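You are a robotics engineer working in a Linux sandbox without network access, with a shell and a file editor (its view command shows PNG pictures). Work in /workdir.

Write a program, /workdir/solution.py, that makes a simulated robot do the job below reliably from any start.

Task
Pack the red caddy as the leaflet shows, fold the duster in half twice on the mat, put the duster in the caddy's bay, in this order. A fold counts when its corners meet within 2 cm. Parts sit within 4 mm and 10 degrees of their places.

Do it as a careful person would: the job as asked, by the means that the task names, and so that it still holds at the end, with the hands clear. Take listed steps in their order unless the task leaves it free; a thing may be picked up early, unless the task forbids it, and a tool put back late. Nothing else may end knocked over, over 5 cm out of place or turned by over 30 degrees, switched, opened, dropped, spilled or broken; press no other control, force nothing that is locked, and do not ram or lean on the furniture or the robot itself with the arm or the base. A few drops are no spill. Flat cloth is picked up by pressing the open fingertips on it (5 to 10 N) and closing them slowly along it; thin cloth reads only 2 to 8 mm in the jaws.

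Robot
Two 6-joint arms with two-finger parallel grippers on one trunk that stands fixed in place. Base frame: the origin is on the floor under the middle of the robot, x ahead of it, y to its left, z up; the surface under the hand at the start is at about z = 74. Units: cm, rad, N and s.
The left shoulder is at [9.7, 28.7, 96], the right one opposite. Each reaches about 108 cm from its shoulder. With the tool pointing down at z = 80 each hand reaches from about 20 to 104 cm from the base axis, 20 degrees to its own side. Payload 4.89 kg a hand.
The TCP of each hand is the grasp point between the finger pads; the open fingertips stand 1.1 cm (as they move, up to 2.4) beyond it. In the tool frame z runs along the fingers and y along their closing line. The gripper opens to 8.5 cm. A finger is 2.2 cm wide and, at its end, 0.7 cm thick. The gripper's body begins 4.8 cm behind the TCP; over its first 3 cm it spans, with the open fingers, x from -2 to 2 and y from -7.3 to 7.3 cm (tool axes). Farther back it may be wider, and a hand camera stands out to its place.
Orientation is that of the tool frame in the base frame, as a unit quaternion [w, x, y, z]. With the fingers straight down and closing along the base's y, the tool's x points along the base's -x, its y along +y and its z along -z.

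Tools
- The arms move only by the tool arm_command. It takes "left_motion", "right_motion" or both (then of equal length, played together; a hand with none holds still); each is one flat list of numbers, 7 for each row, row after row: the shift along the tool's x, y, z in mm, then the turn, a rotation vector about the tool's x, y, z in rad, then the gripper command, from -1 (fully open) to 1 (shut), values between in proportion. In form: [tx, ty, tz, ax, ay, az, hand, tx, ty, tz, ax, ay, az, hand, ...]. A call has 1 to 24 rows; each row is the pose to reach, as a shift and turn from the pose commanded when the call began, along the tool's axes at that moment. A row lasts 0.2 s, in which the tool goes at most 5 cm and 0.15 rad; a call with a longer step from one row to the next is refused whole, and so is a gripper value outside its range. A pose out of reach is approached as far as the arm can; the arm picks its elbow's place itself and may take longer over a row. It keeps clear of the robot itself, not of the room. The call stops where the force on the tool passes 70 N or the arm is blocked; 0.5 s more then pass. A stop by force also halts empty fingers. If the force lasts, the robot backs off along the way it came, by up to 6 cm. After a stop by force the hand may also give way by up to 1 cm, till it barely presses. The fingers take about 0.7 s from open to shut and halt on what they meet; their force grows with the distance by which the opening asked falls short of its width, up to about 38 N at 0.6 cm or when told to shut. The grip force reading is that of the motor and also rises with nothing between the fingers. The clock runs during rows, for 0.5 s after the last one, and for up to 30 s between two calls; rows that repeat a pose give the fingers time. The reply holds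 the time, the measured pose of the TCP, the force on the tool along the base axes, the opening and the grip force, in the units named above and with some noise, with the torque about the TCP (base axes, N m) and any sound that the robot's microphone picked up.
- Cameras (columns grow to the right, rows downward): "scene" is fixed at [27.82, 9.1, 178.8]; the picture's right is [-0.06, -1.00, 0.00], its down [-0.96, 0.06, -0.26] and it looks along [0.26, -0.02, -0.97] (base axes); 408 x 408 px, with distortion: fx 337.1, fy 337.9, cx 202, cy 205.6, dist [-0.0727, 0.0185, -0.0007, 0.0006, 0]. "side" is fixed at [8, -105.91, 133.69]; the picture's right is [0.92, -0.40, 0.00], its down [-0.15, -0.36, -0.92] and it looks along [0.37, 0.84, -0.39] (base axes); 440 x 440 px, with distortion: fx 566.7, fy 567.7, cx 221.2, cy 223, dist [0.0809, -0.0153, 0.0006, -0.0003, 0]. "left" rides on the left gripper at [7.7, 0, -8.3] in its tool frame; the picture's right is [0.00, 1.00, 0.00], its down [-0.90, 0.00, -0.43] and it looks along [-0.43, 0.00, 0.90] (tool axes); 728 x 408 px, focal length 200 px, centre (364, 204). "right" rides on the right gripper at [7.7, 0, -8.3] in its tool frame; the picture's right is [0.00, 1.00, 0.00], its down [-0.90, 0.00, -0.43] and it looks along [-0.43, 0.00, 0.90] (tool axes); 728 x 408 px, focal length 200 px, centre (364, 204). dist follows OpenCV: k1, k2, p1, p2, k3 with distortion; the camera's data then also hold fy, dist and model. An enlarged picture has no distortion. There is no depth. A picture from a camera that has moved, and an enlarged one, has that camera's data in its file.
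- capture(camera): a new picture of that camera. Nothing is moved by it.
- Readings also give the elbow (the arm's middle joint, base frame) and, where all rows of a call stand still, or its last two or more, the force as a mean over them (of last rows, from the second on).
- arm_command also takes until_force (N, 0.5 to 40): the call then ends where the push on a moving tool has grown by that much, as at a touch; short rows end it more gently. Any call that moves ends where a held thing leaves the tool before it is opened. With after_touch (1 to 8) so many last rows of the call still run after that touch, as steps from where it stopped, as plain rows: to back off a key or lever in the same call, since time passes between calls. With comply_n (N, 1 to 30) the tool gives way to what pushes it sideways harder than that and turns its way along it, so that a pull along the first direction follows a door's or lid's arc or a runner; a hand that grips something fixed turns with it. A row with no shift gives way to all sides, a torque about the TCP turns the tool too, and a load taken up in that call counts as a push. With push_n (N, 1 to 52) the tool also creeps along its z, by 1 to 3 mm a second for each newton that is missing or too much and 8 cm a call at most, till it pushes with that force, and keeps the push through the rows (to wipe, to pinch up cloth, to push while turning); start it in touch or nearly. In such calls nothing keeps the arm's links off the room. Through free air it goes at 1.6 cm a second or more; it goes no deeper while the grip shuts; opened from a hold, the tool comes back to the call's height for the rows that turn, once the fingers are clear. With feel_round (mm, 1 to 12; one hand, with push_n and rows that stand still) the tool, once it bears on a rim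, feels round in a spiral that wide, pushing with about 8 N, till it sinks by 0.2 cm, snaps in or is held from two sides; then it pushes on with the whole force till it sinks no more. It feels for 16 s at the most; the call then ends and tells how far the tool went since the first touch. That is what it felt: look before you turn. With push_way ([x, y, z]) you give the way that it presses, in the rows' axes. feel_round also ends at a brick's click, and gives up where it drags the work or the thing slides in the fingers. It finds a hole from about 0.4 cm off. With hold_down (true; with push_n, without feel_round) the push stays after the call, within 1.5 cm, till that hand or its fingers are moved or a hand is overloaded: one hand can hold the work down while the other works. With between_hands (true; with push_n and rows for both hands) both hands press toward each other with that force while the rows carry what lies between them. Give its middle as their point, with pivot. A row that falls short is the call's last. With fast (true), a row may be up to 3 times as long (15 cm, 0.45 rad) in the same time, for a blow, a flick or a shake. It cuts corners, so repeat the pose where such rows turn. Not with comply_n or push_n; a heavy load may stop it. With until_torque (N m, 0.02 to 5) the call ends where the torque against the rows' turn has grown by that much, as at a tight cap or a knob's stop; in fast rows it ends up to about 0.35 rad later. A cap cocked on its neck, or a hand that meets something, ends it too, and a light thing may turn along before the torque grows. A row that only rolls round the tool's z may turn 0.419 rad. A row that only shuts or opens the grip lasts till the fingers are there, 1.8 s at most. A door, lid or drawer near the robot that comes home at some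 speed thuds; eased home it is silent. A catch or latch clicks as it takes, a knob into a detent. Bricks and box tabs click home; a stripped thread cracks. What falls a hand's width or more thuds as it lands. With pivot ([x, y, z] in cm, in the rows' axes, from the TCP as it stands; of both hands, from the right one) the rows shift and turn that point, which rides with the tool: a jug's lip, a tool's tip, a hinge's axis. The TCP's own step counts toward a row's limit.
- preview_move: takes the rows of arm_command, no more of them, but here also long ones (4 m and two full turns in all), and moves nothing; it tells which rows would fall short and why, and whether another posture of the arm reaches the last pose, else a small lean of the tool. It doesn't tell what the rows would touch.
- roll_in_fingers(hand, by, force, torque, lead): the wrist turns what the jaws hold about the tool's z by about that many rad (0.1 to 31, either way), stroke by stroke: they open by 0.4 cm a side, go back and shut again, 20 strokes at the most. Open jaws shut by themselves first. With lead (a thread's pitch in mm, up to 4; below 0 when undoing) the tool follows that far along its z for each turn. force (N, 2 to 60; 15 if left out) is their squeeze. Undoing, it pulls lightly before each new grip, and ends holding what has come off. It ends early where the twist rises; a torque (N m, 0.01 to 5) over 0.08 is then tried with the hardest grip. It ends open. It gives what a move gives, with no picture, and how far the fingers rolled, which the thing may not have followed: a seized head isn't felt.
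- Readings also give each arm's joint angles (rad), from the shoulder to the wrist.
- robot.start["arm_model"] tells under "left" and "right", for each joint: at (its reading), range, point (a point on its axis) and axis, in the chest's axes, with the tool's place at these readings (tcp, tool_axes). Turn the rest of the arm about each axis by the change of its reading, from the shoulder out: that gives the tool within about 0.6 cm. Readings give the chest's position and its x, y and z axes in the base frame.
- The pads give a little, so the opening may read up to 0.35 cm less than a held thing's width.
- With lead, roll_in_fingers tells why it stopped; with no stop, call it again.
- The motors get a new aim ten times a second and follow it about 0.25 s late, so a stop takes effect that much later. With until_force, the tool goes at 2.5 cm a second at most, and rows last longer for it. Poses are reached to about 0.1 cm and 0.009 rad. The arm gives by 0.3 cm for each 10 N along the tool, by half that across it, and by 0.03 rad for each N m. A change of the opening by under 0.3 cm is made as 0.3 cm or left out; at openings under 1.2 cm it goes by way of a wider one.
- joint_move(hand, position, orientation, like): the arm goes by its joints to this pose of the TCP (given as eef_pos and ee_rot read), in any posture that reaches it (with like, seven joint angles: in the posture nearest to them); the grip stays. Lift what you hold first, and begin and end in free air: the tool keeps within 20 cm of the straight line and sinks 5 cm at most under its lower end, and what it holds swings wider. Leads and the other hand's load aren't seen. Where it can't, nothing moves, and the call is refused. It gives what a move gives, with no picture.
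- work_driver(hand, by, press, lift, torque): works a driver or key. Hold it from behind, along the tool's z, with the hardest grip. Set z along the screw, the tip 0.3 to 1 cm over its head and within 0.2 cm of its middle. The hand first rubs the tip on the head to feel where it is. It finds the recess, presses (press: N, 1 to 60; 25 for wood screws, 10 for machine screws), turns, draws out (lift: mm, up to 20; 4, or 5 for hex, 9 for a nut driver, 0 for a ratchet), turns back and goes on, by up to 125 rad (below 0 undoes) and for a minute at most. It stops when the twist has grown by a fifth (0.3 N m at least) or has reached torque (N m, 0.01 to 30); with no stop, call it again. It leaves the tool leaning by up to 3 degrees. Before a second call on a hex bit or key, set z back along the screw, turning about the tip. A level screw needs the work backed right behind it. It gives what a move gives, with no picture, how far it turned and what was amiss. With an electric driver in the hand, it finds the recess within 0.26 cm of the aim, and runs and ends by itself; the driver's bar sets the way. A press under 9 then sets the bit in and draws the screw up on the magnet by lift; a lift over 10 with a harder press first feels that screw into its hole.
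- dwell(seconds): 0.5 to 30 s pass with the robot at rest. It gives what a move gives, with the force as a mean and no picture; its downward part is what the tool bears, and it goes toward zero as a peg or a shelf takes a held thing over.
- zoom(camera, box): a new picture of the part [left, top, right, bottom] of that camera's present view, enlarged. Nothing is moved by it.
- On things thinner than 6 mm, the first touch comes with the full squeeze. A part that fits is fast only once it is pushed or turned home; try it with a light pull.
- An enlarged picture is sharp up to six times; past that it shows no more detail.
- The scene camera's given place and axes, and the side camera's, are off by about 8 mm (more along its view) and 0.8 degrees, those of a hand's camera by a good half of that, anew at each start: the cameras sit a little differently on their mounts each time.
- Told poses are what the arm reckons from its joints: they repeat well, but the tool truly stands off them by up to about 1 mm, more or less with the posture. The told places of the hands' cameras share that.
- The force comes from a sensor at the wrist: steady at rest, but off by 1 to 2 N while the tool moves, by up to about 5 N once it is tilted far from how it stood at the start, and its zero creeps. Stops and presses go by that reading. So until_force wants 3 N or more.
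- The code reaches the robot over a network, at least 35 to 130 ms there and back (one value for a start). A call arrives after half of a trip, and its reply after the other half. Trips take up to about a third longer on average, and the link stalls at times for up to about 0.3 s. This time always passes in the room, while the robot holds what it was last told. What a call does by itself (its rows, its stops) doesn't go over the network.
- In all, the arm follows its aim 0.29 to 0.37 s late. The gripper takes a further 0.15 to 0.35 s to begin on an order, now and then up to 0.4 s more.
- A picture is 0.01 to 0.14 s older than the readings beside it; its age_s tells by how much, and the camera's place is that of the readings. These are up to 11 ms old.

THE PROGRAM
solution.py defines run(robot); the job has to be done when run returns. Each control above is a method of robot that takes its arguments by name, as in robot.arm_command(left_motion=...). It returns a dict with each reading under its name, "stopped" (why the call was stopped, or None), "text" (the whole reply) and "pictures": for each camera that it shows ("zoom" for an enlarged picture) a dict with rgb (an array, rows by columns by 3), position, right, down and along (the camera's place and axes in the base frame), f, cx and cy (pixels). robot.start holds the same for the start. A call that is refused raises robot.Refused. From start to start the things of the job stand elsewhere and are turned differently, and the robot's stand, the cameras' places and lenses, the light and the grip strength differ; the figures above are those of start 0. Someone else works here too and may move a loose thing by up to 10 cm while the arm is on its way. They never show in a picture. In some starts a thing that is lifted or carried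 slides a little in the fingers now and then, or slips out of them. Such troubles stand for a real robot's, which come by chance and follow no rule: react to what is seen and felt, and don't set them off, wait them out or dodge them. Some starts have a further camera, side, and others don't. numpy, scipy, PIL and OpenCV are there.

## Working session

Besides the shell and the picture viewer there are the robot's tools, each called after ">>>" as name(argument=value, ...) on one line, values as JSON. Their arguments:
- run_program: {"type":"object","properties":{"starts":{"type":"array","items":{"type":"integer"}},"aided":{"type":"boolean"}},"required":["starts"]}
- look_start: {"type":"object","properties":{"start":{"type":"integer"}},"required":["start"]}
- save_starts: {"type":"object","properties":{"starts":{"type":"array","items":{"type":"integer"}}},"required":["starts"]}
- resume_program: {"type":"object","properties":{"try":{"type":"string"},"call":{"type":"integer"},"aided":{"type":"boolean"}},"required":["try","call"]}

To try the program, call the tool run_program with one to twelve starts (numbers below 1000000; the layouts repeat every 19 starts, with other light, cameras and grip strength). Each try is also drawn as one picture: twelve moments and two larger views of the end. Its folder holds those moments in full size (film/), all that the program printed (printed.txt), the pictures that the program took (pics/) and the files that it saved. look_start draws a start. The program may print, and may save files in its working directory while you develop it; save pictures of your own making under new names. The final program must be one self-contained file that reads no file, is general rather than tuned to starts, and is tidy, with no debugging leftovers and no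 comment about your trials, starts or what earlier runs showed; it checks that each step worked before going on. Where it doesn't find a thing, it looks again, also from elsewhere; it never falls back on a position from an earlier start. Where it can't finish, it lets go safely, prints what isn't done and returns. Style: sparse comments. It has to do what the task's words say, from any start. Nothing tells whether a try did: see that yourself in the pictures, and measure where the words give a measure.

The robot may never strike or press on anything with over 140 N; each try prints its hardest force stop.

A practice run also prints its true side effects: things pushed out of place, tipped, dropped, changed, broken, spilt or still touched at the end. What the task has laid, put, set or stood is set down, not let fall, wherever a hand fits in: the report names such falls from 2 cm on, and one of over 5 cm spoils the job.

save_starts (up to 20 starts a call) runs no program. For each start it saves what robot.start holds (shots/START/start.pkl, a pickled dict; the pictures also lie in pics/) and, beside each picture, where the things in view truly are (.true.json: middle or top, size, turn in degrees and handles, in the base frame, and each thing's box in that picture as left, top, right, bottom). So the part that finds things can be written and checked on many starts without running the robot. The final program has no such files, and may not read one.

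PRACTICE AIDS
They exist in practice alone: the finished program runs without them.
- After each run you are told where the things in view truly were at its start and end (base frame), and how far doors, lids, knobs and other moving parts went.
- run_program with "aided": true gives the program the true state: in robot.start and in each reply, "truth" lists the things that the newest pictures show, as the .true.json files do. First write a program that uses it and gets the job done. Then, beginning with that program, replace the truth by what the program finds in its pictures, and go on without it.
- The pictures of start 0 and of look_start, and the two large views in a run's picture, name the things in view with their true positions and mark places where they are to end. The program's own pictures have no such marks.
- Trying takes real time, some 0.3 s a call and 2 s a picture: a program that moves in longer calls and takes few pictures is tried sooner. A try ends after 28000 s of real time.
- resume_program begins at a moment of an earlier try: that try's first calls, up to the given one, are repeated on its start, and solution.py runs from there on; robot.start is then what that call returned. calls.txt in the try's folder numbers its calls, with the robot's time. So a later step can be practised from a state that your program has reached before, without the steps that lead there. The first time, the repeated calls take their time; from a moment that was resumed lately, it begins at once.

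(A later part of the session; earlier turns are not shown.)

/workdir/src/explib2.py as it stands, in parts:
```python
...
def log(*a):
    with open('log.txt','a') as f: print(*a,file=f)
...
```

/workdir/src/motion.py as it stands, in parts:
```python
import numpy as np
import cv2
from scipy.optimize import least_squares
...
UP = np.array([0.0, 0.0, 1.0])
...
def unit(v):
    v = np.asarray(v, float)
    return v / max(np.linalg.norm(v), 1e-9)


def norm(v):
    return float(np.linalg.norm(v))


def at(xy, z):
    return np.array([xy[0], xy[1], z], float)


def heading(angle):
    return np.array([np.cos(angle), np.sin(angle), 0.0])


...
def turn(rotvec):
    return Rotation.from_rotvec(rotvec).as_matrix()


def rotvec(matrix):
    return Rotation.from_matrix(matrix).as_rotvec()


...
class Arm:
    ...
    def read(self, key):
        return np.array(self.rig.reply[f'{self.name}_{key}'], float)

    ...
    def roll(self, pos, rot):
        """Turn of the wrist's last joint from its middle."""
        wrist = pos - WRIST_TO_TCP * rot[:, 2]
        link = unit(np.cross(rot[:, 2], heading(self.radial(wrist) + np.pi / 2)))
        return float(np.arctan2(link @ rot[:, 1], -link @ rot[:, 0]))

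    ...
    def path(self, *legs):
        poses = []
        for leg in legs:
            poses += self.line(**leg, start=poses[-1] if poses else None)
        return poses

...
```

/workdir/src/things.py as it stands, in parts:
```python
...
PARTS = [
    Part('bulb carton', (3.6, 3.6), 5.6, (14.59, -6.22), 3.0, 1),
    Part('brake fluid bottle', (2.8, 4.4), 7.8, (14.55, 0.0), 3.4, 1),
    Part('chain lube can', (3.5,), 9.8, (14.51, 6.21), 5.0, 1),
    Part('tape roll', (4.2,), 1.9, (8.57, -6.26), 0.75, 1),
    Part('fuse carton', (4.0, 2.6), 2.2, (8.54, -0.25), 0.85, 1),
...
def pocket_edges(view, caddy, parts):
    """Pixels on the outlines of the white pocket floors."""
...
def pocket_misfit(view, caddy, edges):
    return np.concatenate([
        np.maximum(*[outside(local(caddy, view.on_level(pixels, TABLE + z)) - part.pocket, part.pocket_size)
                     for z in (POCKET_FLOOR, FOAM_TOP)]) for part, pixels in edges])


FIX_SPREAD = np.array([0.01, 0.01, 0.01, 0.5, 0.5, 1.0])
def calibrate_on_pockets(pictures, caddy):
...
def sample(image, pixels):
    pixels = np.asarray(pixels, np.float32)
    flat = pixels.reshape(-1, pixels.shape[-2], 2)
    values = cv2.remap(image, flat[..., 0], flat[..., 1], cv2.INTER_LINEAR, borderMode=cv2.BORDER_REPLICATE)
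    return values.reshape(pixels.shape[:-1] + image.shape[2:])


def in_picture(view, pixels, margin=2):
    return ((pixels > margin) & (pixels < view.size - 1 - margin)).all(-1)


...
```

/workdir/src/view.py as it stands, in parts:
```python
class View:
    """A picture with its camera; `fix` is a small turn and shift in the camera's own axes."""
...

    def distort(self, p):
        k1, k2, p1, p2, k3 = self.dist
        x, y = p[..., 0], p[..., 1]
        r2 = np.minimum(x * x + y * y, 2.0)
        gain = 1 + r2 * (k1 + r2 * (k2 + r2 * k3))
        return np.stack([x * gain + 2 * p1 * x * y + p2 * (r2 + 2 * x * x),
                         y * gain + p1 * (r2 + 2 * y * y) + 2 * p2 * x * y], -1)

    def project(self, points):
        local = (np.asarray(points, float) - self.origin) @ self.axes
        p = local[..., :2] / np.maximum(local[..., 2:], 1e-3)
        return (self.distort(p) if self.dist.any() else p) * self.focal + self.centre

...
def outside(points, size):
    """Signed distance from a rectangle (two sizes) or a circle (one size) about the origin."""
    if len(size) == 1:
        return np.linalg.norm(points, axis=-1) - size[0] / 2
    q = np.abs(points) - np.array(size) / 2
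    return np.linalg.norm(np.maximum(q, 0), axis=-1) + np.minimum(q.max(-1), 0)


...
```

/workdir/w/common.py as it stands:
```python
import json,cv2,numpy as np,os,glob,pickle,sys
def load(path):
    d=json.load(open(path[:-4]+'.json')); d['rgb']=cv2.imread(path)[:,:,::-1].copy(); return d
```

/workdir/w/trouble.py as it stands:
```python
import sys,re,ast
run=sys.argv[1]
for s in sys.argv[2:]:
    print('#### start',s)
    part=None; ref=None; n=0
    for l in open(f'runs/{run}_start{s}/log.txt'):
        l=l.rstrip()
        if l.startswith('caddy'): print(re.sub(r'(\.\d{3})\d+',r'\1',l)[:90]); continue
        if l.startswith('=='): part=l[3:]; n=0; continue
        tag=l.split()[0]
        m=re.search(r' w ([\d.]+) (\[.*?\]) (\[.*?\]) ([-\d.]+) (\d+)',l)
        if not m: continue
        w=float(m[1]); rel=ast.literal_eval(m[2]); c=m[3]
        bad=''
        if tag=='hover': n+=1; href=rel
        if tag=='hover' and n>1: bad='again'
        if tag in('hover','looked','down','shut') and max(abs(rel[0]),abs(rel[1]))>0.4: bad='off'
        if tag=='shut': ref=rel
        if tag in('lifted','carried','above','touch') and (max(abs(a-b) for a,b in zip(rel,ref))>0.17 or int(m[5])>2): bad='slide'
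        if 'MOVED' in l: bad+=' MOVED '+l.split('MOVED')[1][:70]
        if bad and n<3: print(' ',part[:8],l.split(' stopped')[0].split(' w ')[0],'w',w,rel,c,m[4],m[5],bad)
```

```bash
cd /workdir; python w/trouble.py 028 10 11 13 14 18 | cut -c1-170; grep -A14 "== bulb" runs/028_start8/log.txt | cut -c1-170; grep -A9 "== chain" runs/028_start3/log.txt | cut -c1-170;
```

```text
#### start 10
caddy [ 6.590e+01 -2.810e+01 -4.659e-03] [ 6.570e+01 -2.860e+01  3.490e-02] [-9.376e-06 -8
  bulb car carried 34.0  w 3.52 [0.15, -0.02, 2.78] [80.3, -34.4, 80.1] -90.0 0 slide
  bulb car above 35.3  w 3.52 [0.15, -0.04, 2.75] [80.3, -34.4, 79.7] -90.0 0 slide
  bulb car touch 0.98 36.7 w 3.52 [0.14, -0.04, 2.76] [80.3, -34.4, 79.2] -90.0 0 slide
  brake fl carried 64.2  w 4.4 [-0.03, -0.03, 2.33] [80.5, -28.2, 80.8] -90.0 0 slide
  brake fl above 65.5  w 4.4 [-0.02, -0.03, 2.33] [80.5, -28.2, 80.7] -90.0 0 slide
  brake fl touch 0.96 67.1 w 4.4 [-0.03, -0.06, 2.29] [80.5, -28.2, 80.3] -90.0 0 slide
  box span felt 0.43 195.1 w 1.96 [-0.0, -0.0, 1.93] [68.5, -32.9, 76.9] -90.0 6  MOVED  ('breakdown caddy', [65.2, -28.1, 75.3], -89.0, 0) ('chain lube can',
  spark pl hover 234.4  w 5.17 [-0.03, -0.02, 5.17] [68.3, -23.4, 77.0] -89.0 44 again
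#### start 11
caddy [ 5.953e+01 -2.344e+01 -5.085e-02] [ 5.950e+01 -2.370e+01 -3.490e-02] [-0.002 -0.000
  chain lu lifted 83.1  w 3.04 [-0.0, -0.1, 5.4] [69.9, -3.7, 79.5] -89.0 2 slide
  chain lu carried 86.1  w 3.04 [0.14, 0.09, 5.57] [74.2, -17.7, 79.3] -92.0 3 slide MOVED  ('breakdown caddy', [59.7, -27.1, 75.3], -99.0, 0) ('brake fluid bott
  chain lu hover 90.6  w 6.53 [0.03, -0.04, 8.83] [74.1, -17.4, 78.9] -92.0 0 again
  tape rol hover 195.6  w 7.2 [-0.01, 0.08, 4.62] [67.2, -30.0, 77.3] -93.0 0 again
  fuse car carried 303.2  w 2.6 [-0.03, -0.05, 2.05] [68.0, -24.1, 78.4] -93.0 1 slide
  fuse car above 304.7  w 2.6 [-0.04, -0.09, 2.13] [68.0, -24.1, 77.5] -93.0 1 slide
  fuse car touch 1.08 305.8 w 2.6 [-0.02, -0.09, 2.13] [68.0, -24.1, 77.5] -93.0 1 slide
  fuse car hover 328.1  w 5.59 [-0.06, 0.07, 4.8] [68.1, -24.0, 77.5] -93.0 0 again
  fuse car down 330.2  w 5.59 [0.01, 0.06, 1.84] [68.1, -24.0, 77.5] -93.0 0  MOVED  ('tape roll', [68.1, -29.3, 77.1], -96.0, 24)
  patch ti hover 459.6  w 8.03 [-0.03, -0.08, 6.91] [69.2, -16.1, 76.5] -3.0 88 again
  box span hover 501.6  w 5.36 [0.07, 0.08, 5.69] [62.0, -28.7, 77.3] -90.0 21 again
  spark pl hover 505.0  w 5.36 [0.11, 0.45, 4.64] [59.4, -3.7, 75.6] -90.0 0 off
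  spark pl looked 505.0  w 5.36 [0.11, 0.45, 4.64] [59.4, -3.7, 75.6] -90.0 0 off
  spark pl down 507.1  w 5.36 [0.11, 0.45, 1.71] [59.4, -3.7, 75.6] -90.0 0 off
  spark pl hover 538.3  w 5.2 [-0.0, 0.09, 4.76] [62.4, -18.8, 77.7] -92.0 1 again
#### start 13
caddy [ 7.667e+01 -3.849e+01  1.216e-02] [ 76.5 -38.5   0. ] [-0.008    0.008 -0.015 -0.25
  bulb car hover 21.7  w 6.63 [-2.51, 5.45, 6.83] [88.5, -2.0, 77.3] -102.0 0 off
  bulb car looked 21.7  w 6.63 [-2.51, 5.45, 6.83] [88.5, -2.0, 77.3] -102.0 0 off
  bulb car hover 23.6  w 6.63 [-0.3, 1.06, 12.71] [88.5, -2.0, 77.3] -102.0 0 off
  bulb car looked 23.6  w 6.63 [-0.3, 1.06, 12.71] [88.5, -2.0, 77.3] -102.0 0 off
  brake fl hover 68.6  w 6.94 [2.49, 4.41, 11.56] [86.0, 3.5, 78.4] -90.0 0 off
  brake fl looked 68.6  w 6.94 [2.49, 4.41, 11.56] [86.0, 3.5, 78.4] -90.0 0 off
  brake fl down 73.7 w 7.48 [0.4, 0.61, 3.14] [86.0, 3.5, 78.4] -90.0 0 off
  brake fl hover 74.9  w 7.45 [0.25, 0.66, 8.36] [86.0, 3.5, 78.4] -90.0 0 off
  brake fl looked 74.9  w 7.45 [0.25, 0.66, 8.36] [86.0, 3.5, 78.4] -90.0 0 off
  box span carried 194.2 w 0.0 [5.06, -1.81, 5.11] [71.9, -21.6, 75.5] -89.0 0 slide
  box span hover 198.9  w 5.27 [0.02, -0.01, 4.97] [71.9, -21.6, 75.5] -89.0 0 again
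  spark pl hover 216.4  w 5.27 [-0.05, 0.04, 5.09] [75.5, -18.5, 75.6] -90.0 0 again
#### start 14
caddy [ 6.661e+01 -2.308e+01 -2.352e-02] [ 66.5 -23.5   0. ] [ 0.010 -0.009  0.012 -0.008 
  brake fl hover 46.9  w 7.43 [-0.0, 0.75, 11.45] [75.2, 17.5, 78.4] -92.0 0 off
  brake fl looked 46.9  w 7.43 [-0.0, 0.75, 11.45] [75.2, 17.5, 78.4] -92.0 0 off
  brake fl hover 59.3  w 7.41 [-0.03, 0.07, 11.6] [75.1, 17.4, 78.4] -86.0 0 again
  brake fl lifted 68.3 w 0.88 [0.24, 0.03, 7.79] [74.9, 17.5, 78.4] -89.0 0 slide
  patch ti felt 0.13 170.2 w 4.96 [0.09, 0.04, 1.83] [75.2, -17.2, 76.7] -95.0 0  MOVED  ('breakdown caddy', [66.7, -23.2, 75.3], -90.0, 0) ('chain lube can',
#### start 18
caddy [ 7.098e+01 -2.903e+01 -5.289e-02] [ 7.080e+01 -2.900e+01 -5.235e-02] [ 0.013  0.017
  brake fl hover 46.2  w 7.17 [0.32, 4.68, 11.63] [81.0, 13.5, 78.4] -90.0 0 off
  brake fl looked 46.2  w 7.17 [0.32, 4.68, 11.63] [81.0, 13.5, 78.4] -90.0 0 off
  brake fl down 49.8  w 7.48 [-0.05, 2.07, 5.78] [81.0, 13.5, 78.4] -90.0 0 off
  brake fl shut 51.8  w 0.0 [0.07, 0.48, 6.31] [81.0, 12.0, 78.9] -90.0 20 off
  brake fl lifted 52.8  w 0.0 [0.05, 0.31, 6.28] [81.0, 12.2, 78.9] -90.0 18 slide
  brake fl carried 58.5  w 0.0 [4.11, 44.02, 7.42] [75.5, 12.6, 76.6] -77.0 79 slide MOVED  ('clutch spring', [81.7, -35.9, 45.1], -90.0, 0)
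  brake fl hover 64.8  w 7.41 [0.09, 0.06, 6.11] [75.5, 12.6, 76.6] -77.0 79 again
  tape rol lifted 94.6  w 4.22 [0.07, -0.05, 2.04] [70.4, 13.6, 81.5] -90.0 0  MOVED  ('brake fluid bottle', [75.6, 12.0, 75.9], -69.0, 90)
  tape rol carried 101.5  w 4.22 [0.09, -0.12, 1.97] [79.1, -35.8, 81.6] -93.0 0  MOVED  ('clutch spring', [81.7, -45.5, 45.1], -90.0, 0)
  tape rol left 108.5  w 5.13 [0.1, -0.03, 8.29] [79.0, -35.8, 76.3] -93.0 0  MOVED  ('clutch spring', [81.7, -35.9, 45.1], -90.0, 0)
  box span carried 165.4  w 1.97 [0.02, -0.04, 1.95] [73.6, -34.1, 78.7] -93.0 1  MOVED  ('clutch spring', [81.7, -45.5, 45.1], -90.0, 0)
  box span left 178.3  w 3.16 [-0.01, 0.04, 7.87] [73.7, -34.1, 76.9] -92.0 8  MOVED  ('clutch spring', [81.7, -35.9, 45.1], -90.0, 0)
  box span hover 180.4  w 5.37 [0.01, 0.01, 5.48] [73.7, -34.1, 76.9] -92.0 8 again MOVED  ('clutch spring', [81.7, -45.5, 45.1], -90.0, 0)
  spark pl carried 205.9  w 2.21 [-0.05, 0.01, 2.29] [74.1, -24.6, 78.6] -93.0 0  MOVED  ('clutch spring', [81.7, -35.9, 45.1], -90.0, 0)
== bulb carton
hover 21.2  w 6.57 [0.07, 0.03, 6.76] [71.0, -2.5, 77.3] -90.0 0 
looked 21.2  w 6.57 [0.07, 0.03, 6.76] [71.0, -2.5, 77.3] -90.0 0 
down 23.8  w 6.57 [0.06, 0.07, 2.55] [71.0, -2.5, 77.3] -90.0 0 
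shut 26.2  w 3.51 [0.06, -0.03, 2.57] [71.0, -2.6, 77.3] -90.0 0 
route [-6.   0.   5.6]
lifted 27.8  w 3.51 [0.06, -0.06, 2.61] [71.0, -2.6, 80.3] -90.0 0 
carried 34.6  w 3.51 [0.09, -0.06, 2.59] [74.0, -40.7, 80.3] -93.0 0 
above 36.0  w 3.51 [0.13, -0.04, 2.57] [74.0, -40.7, 79.7] -93.0 0 
touch 0.99 37.4 stopped in row 4 (right hand): the force on the tool changed by as muc w 3.51 [0.09, -0.05, 2.58] [74.0, -40.7, 79.2] -93.0 0 
felt 0.66 54.8  w 3.57 [0.12, 0.02, 2.45] [73.9, -40.2, 79.0] -89.0 8 
left 57.9  w 4.56 [-7.75, -0.09, 10.16] [81.7, -40.3, 76.8] -91.0 180 
hover 60.1  w 6.63 [-0.09, -0.0, 6.27] [81.7, -40.3, 76.8] -91.0 180 
looked 60.1  w 6.63 [-0.09, -0.0, 6.27] [81.7, -40.3, 76.8] -91.0 180 
== brake fluid bottle
== chain lube can
hover 70.2  w 6.56 [0.04, -0.02, 8.9] [81.0, -13.5, 79.4] -90.0 0 
looked 70.2  w 6.56 [0.04, -0.02, 8.9] [81.0, -13.5, 79.4] -90.0 0 
down 73.5  w 6.56 [0.0, 0.0, 2.38] [81.0, -13.5, 79.4] -90.0 0 
shut 75.8  w 3.48 [0.0, 0.0, 2.4] [81.0, -13.5, 79.4] -90.0 0 
route [0.  0.  5.5]
lifted 77.9  w 3.0 [0.13, -0.01, 5.0] [80.9, -13.5, 79.9] -90.0 0 
carried 80.7  w 3.0 [0.15, 0.05, 5.08] [84.1, -27.0, 79.8] -87.0 2 MOVED ('breakdown caddy', [70.0, -37.8, 75.3], -93.0, 0) ('brake fluid bottle', [84.6, -38.5, 79.3], -9
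opened 83.2  w 6.52 [0.13, 0.53, 5.99] [84.1, -26.5, 78.9] -87.0 0 
hover 85.0  w 6.52 [0.06, -0.02, 8.88] [84.1, -26.5, 78.9] -87.0 0 
```

```bash
cd /workdir; cat w/lib.py; ls runs/028_start8/pics | head -20; cat runs/028_start8/pics/003_*.json; ls runs/028_start8
```

```text
for _f in ('motion','view','things'): exec(open(f'/workdir/src/{_f}.py').read())
exec(open('/workdir/w/common.py').read())
000_left.json
000_left.png
000_right.json
000_right.png
000_scene.json
000_scene.png
000_side.json
000_side.png
002_scene.json
002_scene.png
003_zoom.json
003_zoom.png
005_zoom.json
005_zoom.png
008_zoom.json
008_zoom.png
010_zoom.json
010_zoom.png
013_right.json
013_right.png
{"position": [29.61, 8.73, 175.77], "right": [-0.5997, -0.8002, 0.0], "down": [-0.7566, 0.567, -0.3257], "along": [0.2606, -0.1953, -0.9455], "f": 573.8, "cx": 256.7, "cy": 168.2, "age_s": 0.046}calls.txt
film
film.png
log.txt
pics
printed.txt
records.pkl
solution.py
```

```bash
cd /workdir; cat w/common.py; cat > w/rec.py <<'E'
import pickle,glob,os
exec(open('/workdir/w/lib.py').read())
def records(run):
    R=pickle.load(open(f'/workdir/runs/{run}/records.pkl','rb'))
    P=[f for f in sorted(glob.glob(f'/workdir/runs/{run}/pics/*.png')) if not os.path.basename(f).startswith('000_')]
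    assert len(P)>=len(R),(len(P),len(R))
    return [dict(tag=r[0],part=r[1],T=r[2],tool=r[3],w=r[4],fix=r[5],file=f) for r,f in zip(R,P)]
def tpose(t): return np.r_[t['centre'][:2],np.radians(t['yaw']+90)]
RUNS=['027_start1']+[f'028_start{s}' for s in (0,2,3,5,6,7,8,10,11,13,14,18)]
E
cat > w/t1.py <<'E'
exec(open('/workdir/w/rec.py').read())
ims=[]
for run in ('028_start8','028_start10','028_start2'):
    R=[r for r in records(run) if r['tag']=='calib']
    pics=[load(r['file']) for r in R]; c0=tpose(R[0]['T']['breakdown caddy'])
    c,fix,q=calibrate_on_pockets(pics,c0); print(run,(c-c0).round(3),fix.round(3),q,[r['tool'][0] for r in R])
    row=[]
    for p in pics:
        v=View(p,fix); im=v.rgb.copy()
        for part,px in pocket_edges(v,c,PARTS):
            for x,y in px: cv2.circle(im,(int(x+.5),int(y+.5)),1,(0,255,0),-1)
        row.append(cv2.resize(im,(640,360)))
    ims.append(np.hstack(row))
cv2.imwrite('w/a.png',np.vstack(ims)[...,::-1])
E
python w/t1.py
```

```text
import json,cv2,numpy as np,os,glob,pickle,sys
def load(path):
    d=json.load(open(path[:-4]+'.json')); d['rgb']=cv2.imread(path)[:,:,::-1].copy(); return d
028_start8 [-0.031  0.493 -0.04 ] [ 0.002 -0.014  0.028  0.503 -0.103 -0.209] 0.01730191302779871 [array([ 68.23, -37.28,  90.98]), array([ 68.27, -31.37,  90.96]), array([ 65.8 , -34.38,  91.01])]
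028_start10 [ 0.203  0.495 -0.04 ] [-0.    -0.009  0.033  0.426 -0.903  0.325] 0.021057498337353486 [array([ 74.3 , -31.2 ,  90.93]), array([ 74.06, -25.3 ,  91.05]), array([ 71.63, -28.37,  91.  ])]
028_start2 [-0.063  0.009 -0.004] [-0.005 -0.012  0.002 -0.359  0.086  0.54 ] 0.017360709318008816 [array([ 58.26, -35.55,  90.96]), array([ 58.43, -29.72,  91.01]), array([ 55.87, -32.64,  91.03])]
```

View /workdir/w/a.png

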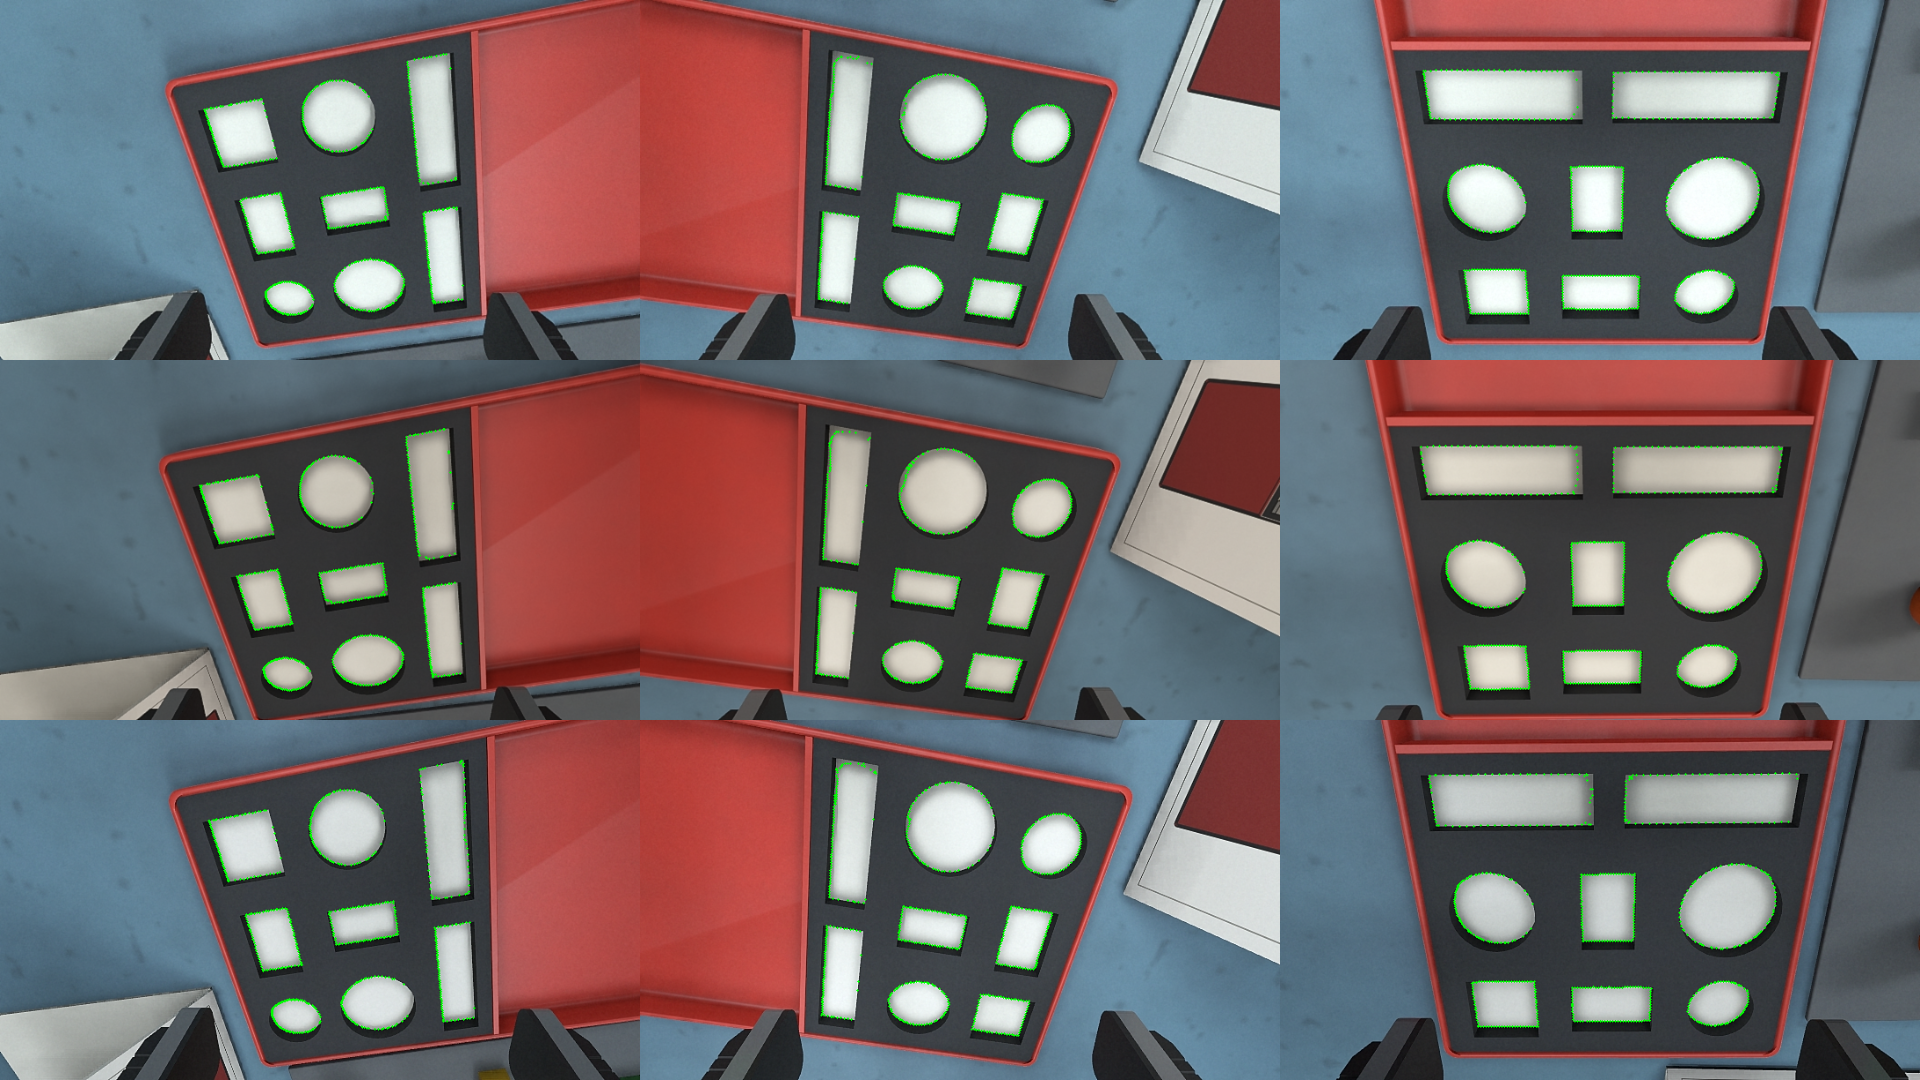

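```bash
cd /workdir; cat > w/t2.py <<'E'
exec(open('/workdir/w/rec.py').read())
run=sys.argv[1]; tags=sys.argv[2].split(',')
R=records(run); cols=[]
for tag in tags:
    col=[]
    for p in PARTS:
        r=[r for r in R if r['tag']==tag and r['part']==p.name][0]
        col.append(cv2.resize(cv2.imread(r['file']),(455,255),interpolation=cv2.INTER_AREA))
    cols.append(np.vstack(col))
cv2.imwrite('w/a.png',np.hstack(cols))
E
python w/t2.py 028_start7 hover,down,foam,left
```

```text
(no output)
```

View /workdir/w/a.png

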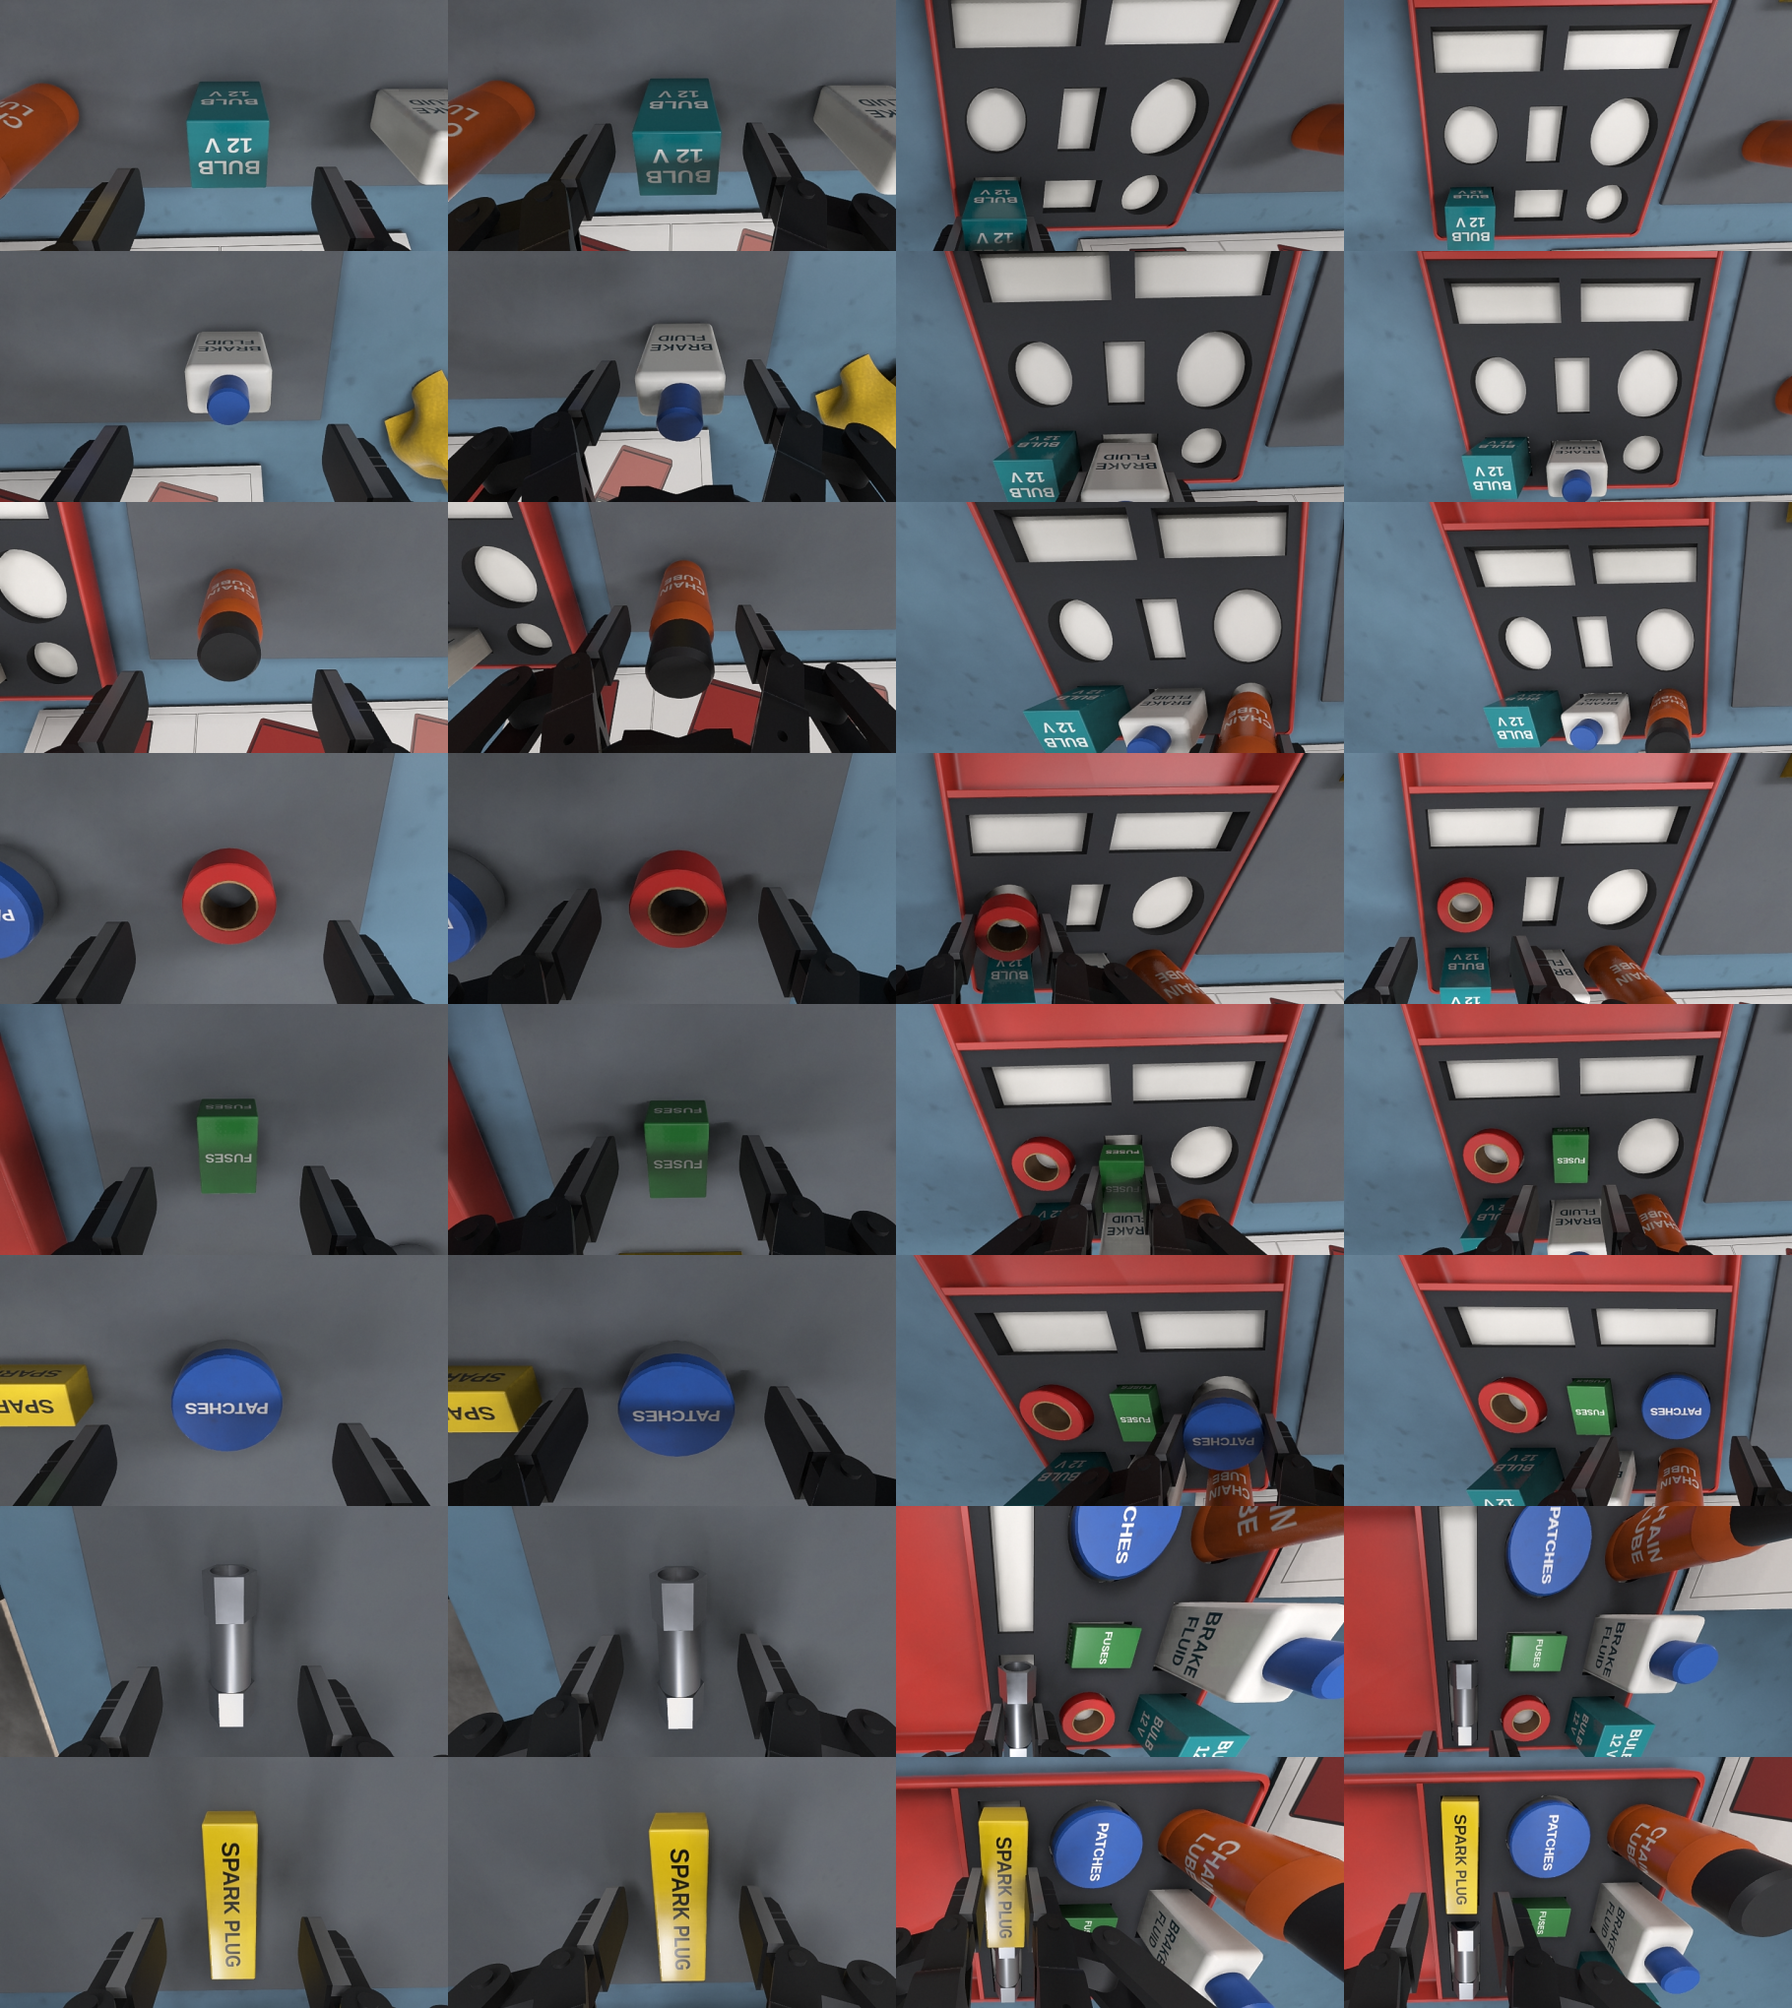

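```bash
cd /workdir; cp src/things.py src/things_old.py; cat > src/edges.py <<'E'


def rectangle(a, b):
    return np.array([[a, -b], [a, b], [-a, b], [-a, -b]]) / 2


def ring(diameter, count=40):
    return np.array([heading(a)[:2] for a in np.arange(count) * 2 * np.pi / count]) * diameter / 2 * (1 + 3.3 / count ** 2)


def section(size):
    return ring(*size) if len(size) == 1 else rectangle(*size)


def prism(corners, low, high, tone, rounding=0.0, hollow=False, caps=(True, True), spacing=0.35):
    """Points on a prism's edges, each with: direction, the two faces' normals, colour step outward, rounding, kind."""
    ahead = np.roll(corners, -1, 0)
    normals = [np.cross(unit(at(b - a, 0)), UP) for a, b in zip(corners, ahead)]
    rows = []
    for k, (a, b) in enumerate(zip(corners, ahead)):
        lines = [(at(a, z), at(b, z), face, not rounding) for z, face, cap in zip((low, high), (-UP, UP), caps) if cap]
        if not hollow and high > low:
            lines.append((at(a, low), at(a, high), normals[k - 1], len(corners) < 7 and not rounding))
        for p, q, face, sharp in lines:
            count = int(norm(q - p) / spacing) + 1
            rows += [[*(p + (q - p) * t), *unit(q - p), *normals[k], *face, *unit(tone), rounding, 2 if hollow else sharp]
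                     for t in (np.arange(count) + 0.5) / count]
    return np.array(rows)


class Edges:
    """The edges of a model that a camera sees, as pixels with their outward normals."""

    def __init__(self, model, view, pos, rot):
        point, along, face_a, face_b, tone, rounding, kind = np.split(model, [3, 6, 9, 12, 15, 16], 1)
        sight = rot.T @ (view.origin - pos) - point
        front_a, front_b = (sight * face_a).sum(1) > 0, (sight * face_b).sum(1) > 0
        crease = front_a & front_b & (kind[:, 0] == 1)
        out = np.cross(along, sight)
        out *= np.sign((out * np.where(kind == 2, face_a, face_a + face_b)).sum(1, keepdims=True))
        out /= np.linalg.norm(out, axis=1, keepdims=True) + 1e-9
        point = point + rounding * out
        pixels = view.project(pos + point @ rot.T)
        seen = np.where(kind[:, 0] == 2, front_a == front_b, (front_a != front_b) | crease) & in_picture(view, pixels)
        self.point, self.pixels, self.tone = point[seen], pixels[seen], np.where(crease[:, None], 0, tone)[seen]
        tangent = view.project(pos + (point + 0.02 * along)[seen] @ rot.T) - self.pixels
        outward = view.project(pos + (point + 0.02 * out)[seen] @ rot.T) - self.pixels
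        normal = tangent[:, ::-1] * [1, -1] / (np.linalg.norm(tangent, axis=1, keepdims=True) + 1e-9)
        self.scale = (outward * normal).sum(1) / 0.02
        self.normal, self.scale = normal * np.sign(self.scale)[:, None], np.abs(self.scale) + 1e-6
        self.view = view

    def response(self, offsets):
        """Strength of the expected colour step at these distances, in pixels, along the normals."""
        pixels = self.pixels[:, None] + offsets[..., None] * self.normal[:, None]
        slope = sample(self.view.tones, pixels + self.normal[:, None]) - sample(self.view.tones, pixels - self.normal[:, None])
        return np.where(self.tone.any(1)[:, None], (slope * self.tone[:, None]).sum(2), 0.6 * np.linalg.norm(slope, axis=2))

    def match(self, radius):
        """Finds each edge in the picture within this many cm."""
        reach = np.maximum(radius * self.scale, 2.5)
        count = int(np.clip(reach.max(), 6, 40))
        steps = np.linspace(-1, 1, 2 * count + 1)
        response = self.response(reach[:, None] * steps)
        peak = (response[:, 1:-1] >= response[:, :-2]) & (response[:, 1:-1] > response[:, 2:])
        best = (peak * response[:, 1:-1] * (1 - 0.6 * steps[1:-1] ** 2)).argmax(1)
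        rows = np.arange(len(best))
        before, top, after = (response[rows, best + k] for k in range(3))
        self.weight = peak[rows, best] * np.clip(top / 0.03 - 0.4, 0, 1)
        shift = np.clip((before - after) / (2 * np.minimum(before - 2 * top + after, -1e-6)), -1, 1)
        self.target = self.pixels + self.normal * (reach * (steps[best + 1] + shift / count))[:, None]
        return self

    def misfit(self, view, pos, rot):
        return ((view.project(pos + self.point @ rot.T) - self.target) * self.normal).sum(1) / self.scale

    def support(self, pos, rot):
        """How many of the edge points were found where the model puts them."""
        return float((self.weight * (np.abs(self.misfit(self.view, pos, rot)) < np.maximum(0.07, 0.9 / self.scale))).sum())


FLAT = np.array([2, 2, 1e-3, 1e-4, 1e-4, 0.5])


def fit(model, view, pos, rot, spread=FLAT, axes=np.eye(3), radii=(0.5, 0.2, 0.1)):
    """Fits a model's pose, free by `spread` (shifts, then turns) along `axes`; also gives the share of edges found."""
    def pose(x):
        return pos + axes @ (x * spread)[:3], turn(axes @ (x * spread)[3:]) @ rot

    x = np.zeros(6)
    for radius in radii:
        edges = Edges(model, view, *pose(x))
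        if len(edges.point) < 12:
            return pos, rot, 0.0
        edges.match(radius)
        x = least_squares(lambda x: np.r_[edges.weight * edges.misfit(view, *pose(x)), 0.1 * x], x,
                          loss='cauchy', f_scale=radius / 3, max_nfev=12).x
    return *pose(x), edges.support(*pose(x)) / len(edges.point)
E
python - <<'E'
s=open('/workdir/src/view.py').read()
s=s.replace("""    def distort(self, p):""","""    @cached_property
    def tones(self):
        return cv2.GaussianBlur(np.log(self.rgb.astype(np.float32) + 40), (0, 0), 1.0)

    def distort(self, p):""")
open('/workdir/src/view.py','w').write(s)
s=open('/workdir/src/motion.py').read()
s=s.replace("import numpy as np\n","from functools import cached_property\nfrom itertools import product\n\nimport numpy as np\n",1)
open('/workdir/src/motion.py','w').write(s)
E
cat > w/t3.py <<'E'
exec(open('/workdir/w/rec.py').read())
exec(open('/workdir/src/edges.py').read())
import pickle
out={}
for run in RUNS:
    R=records(run); C=[r for r in R if r['tag']=='calib']; F=[r for r in R if r['tag']=='foam'][:1]
    if F[0]['part']!='bulb carton': F=[]
    pics=[load(r['file']) for r in C+F]; c0=tpose(C[0]['T']['breakdown caddy'])
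    state=np.r_[c0,np.zeros(6)]
    for scale in (0.3,0.04):
        edges=[pocket_edges(View(p,state[3:]),state[:3],PARTS if i<3 else PARTS[1:]) for i,p in enumerate(pics)]
        f=lambda x: np.concatenate([pocket_misfit(View(p,x[3:]),x[:3],e) for p,e in zip(pics,edges) if e]+[0.03*x[3:]/FIX_SPREAD])
        state=least_squares(f,state,loss='soft_l1',f_scale=scale).x
    print(run,(state[:3]-c0).round(3),state[3:].round(3)); out[run]=state
pickle.dump(out,open('w/fixes.pkl','wb'))
E
python w/t3.py
```

```text
027_start1 [-0.002 -0.047  0.004] [ 0.002  0.004 -0.003 -0.089 -0.755 -0.6  ]
028_start0 [ 0.007  0.028 -0.015] [ 0.004 -0.008 -0.005  0.086  0.358  1.13 ]
028_start2 [-0.064 -0.004 -0.002] [-0.005 -0.01   0.    -0.417  0.092  0.552]
028_start3 [ 0.105 -0.023 -0.004] [-0.006 -0.003  0.001  0.243 -0.05   0.081]
028_start5 [0.07  0.204 0.001] [ 0.012  0.007  0.001 -0.36   0.014 -0.093]
028_start6 [-0.052  0.035 -0.002] [-0.003  0.002 -0.011 -0.11  -0.041 -0.678]
028_start7 [ 0.133 -0.034 -0.005] [-0.003  0.015  0.001  0.274  0.21   0.475]
028_start8 [-0.043  0.151 -0.002] [ 0.002  0.    -0.007  0.131 -0.128 -0.207]
028_start10 [ 0.204  0.181 -0.004] [-0.     0.004  0.001  0.081 -0.919  0.345]
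028_start11 [ 0.028  0.152 -0.004] [-0.002  0.005 -0.009  0.019  0.041  0.238]
028_start13 [0.171 0.008 0.012] [-0.008  0.008 -0.016 -0.257 -0.035 -0.467]
028_start14 [ 0.109  0.252 -0.005] [ 0.011 -0.003 -0.004 -0.187  0.204 -0.746]
028_start18 [ 0.188  0.041 -0.009] [ 0.013  0.013  0.001  0.09  -0.129  0.035]
```

```bash
cd /workdir; cat > src/models.py <<'E'


# Colour steps from the inside of an outline to its outside.
BRIGHT, DARK = (-1, -1, -1), (1, 1, 1)
RED, ORANGE, LEMON, GREEN, TEAL, BLUE = (-2, 1, 1), (-2, 0, 2), (-1, -1, 2), (1, -2, 1), (2, -1, -1), (2, 0, -2)


def standing(height, *prisms):
    model = np.vstack(prisms)
    model[:, 2] -= height / 2
    return model


MODELS = {
    'bulb carton': standing(5.6, prism(rectangle(3.6, 3.6), 0, 5.6, TEAL)),
    'brake fluid bottle': standing(7.8, prism(rectangle(2.2, 3.8), 0.3, 6.0, BRIGHT, 0.3), prism(ring(1.9, 24), 6.4, 7.8, BLUE, caps=(False, True))),
    'chain lube can': standing(9.8, prism(ring(3.5), 0, 7.2, ORANGE, caps=(True, False)), prism(ring(3.0), 7.8, 9.8, DARK, caps=(False, True))),
    'tape roll': standing(1.9, prism(ring(4.2), 0, 1.9, RED)),
    'fuse carton': standing(2.2, prism(rectangle(4.0, 2.6), 0, 2.2, GREEN)),
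    'patch tin': standing(2.4, prism(ring(5.0), 1.6, 2.4, BLUE)),
    'box spanner': standing(2.0, *[prism(rectangle(1.15, 2.0) + [0, y], 2.0, 2.0, BRIGHT, caps=(False, True), spacing=0.2) for y in (-2.8, 2.8)]),
    'spark plug carton': standing(2.2, prism(rectangle(2.2, 8.0), 0, 2.2, LEMON)),
}
E
cat > w/ed.py <<'E'
exec(open('/workdir/w/rec.py').read())
exec(open('/workdir/src/edges.py').read())
exec(open('/workdir/src/models.py').read())
FIX=pickle.load(open('/workdir/w/fixes.pkl','rb'))
def view_of(run,r): return View(load(r['file']),FIX[run][3:])
def tp(r,name=None):
    t=r['T'][name or r['part']]; return np.array(t['centre'],float),turn(UP*np.radians(t['yaw']+90))
def draw(v,model,pos,rot,size=(640,480),pad=25,match=0):
    e=Edges(model,v,pos,rot); lo=np.maximum(e.pixels.min(0)-pad,0); hi=e.pixels.max(0)+pad
    k=min(size/(hi-lo)); M=np.array([[k,0,-k*lo[0]],[0,k,-k*lo[1]]])
    im=cv2.warpAffine(v.rgb,M,size,flags=cv2.INTER_CUBIC)
    for p in e.pixels: cv2.circle(im,tuple(((p-lo)*k).round().astype(int).tolist()),2,(255,0,255),-1)
    return im
def save(ims,cols):
    ims=ims+[np.zeros_like(ims[0])]*(-len(ims)%cols)
    cv2.imwrite('/workdir/w/a.png',np.vstack([np.hstack(ims[i:i+cols]) for i in range(0,len(ims),cols)])[...,::-1])
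E
cat > w/t4.py <<'E'
exec(open('/workdir/w/ed.py').read())
run='028_start2'; R=records(run); ims=[]
for p in PARTS:
    r=[r for r in R if r['tag']=='hover' and r['part']==p.name][0]; v=view_of(run,r); pos,rot=tp(r); pos[2]=74.5+p.height/2
    a,b,q=fit(MODELS[p.name],v,pos,rot); print(p.name,(a-pos).round(2),rotvec(b@rot.T).round(3),round(q,2))
    ims.append(draw(v,MODELS[p.name],a,b,(480,600)))
save(ims,4)
E
python w/t4.py
```

```text
bulb carton [-0.09 -0.14 -0.  ] [ 0.    -0.    -0.001] 1.0
brake fluid bottle [-0.06 -0.15 -0.  ] [-0.     0.    -0.004] 0.89
chain lube can [-0.3  -0.13 -0.  ] [ 0.     0.    -0.552] 0.85
tape roll [-0.11 -0.17 -0.  ] [-0.   -0.   -0.13] 0.99
fuse carton [-0.09 -0.16 -0.  ] [-0. -0.  0.] 1.0
patch tin [-0.2  -0.19 -0.  ] [-0.     0.    -0.109] 0.97
box spanner [-0.12 -0.09  0.  ] [-0.    -0.     0.001] 0.99
spark plug carton [-0.12 -0.12  0.  ] [-0.     0.    -0.001] 1.0
```

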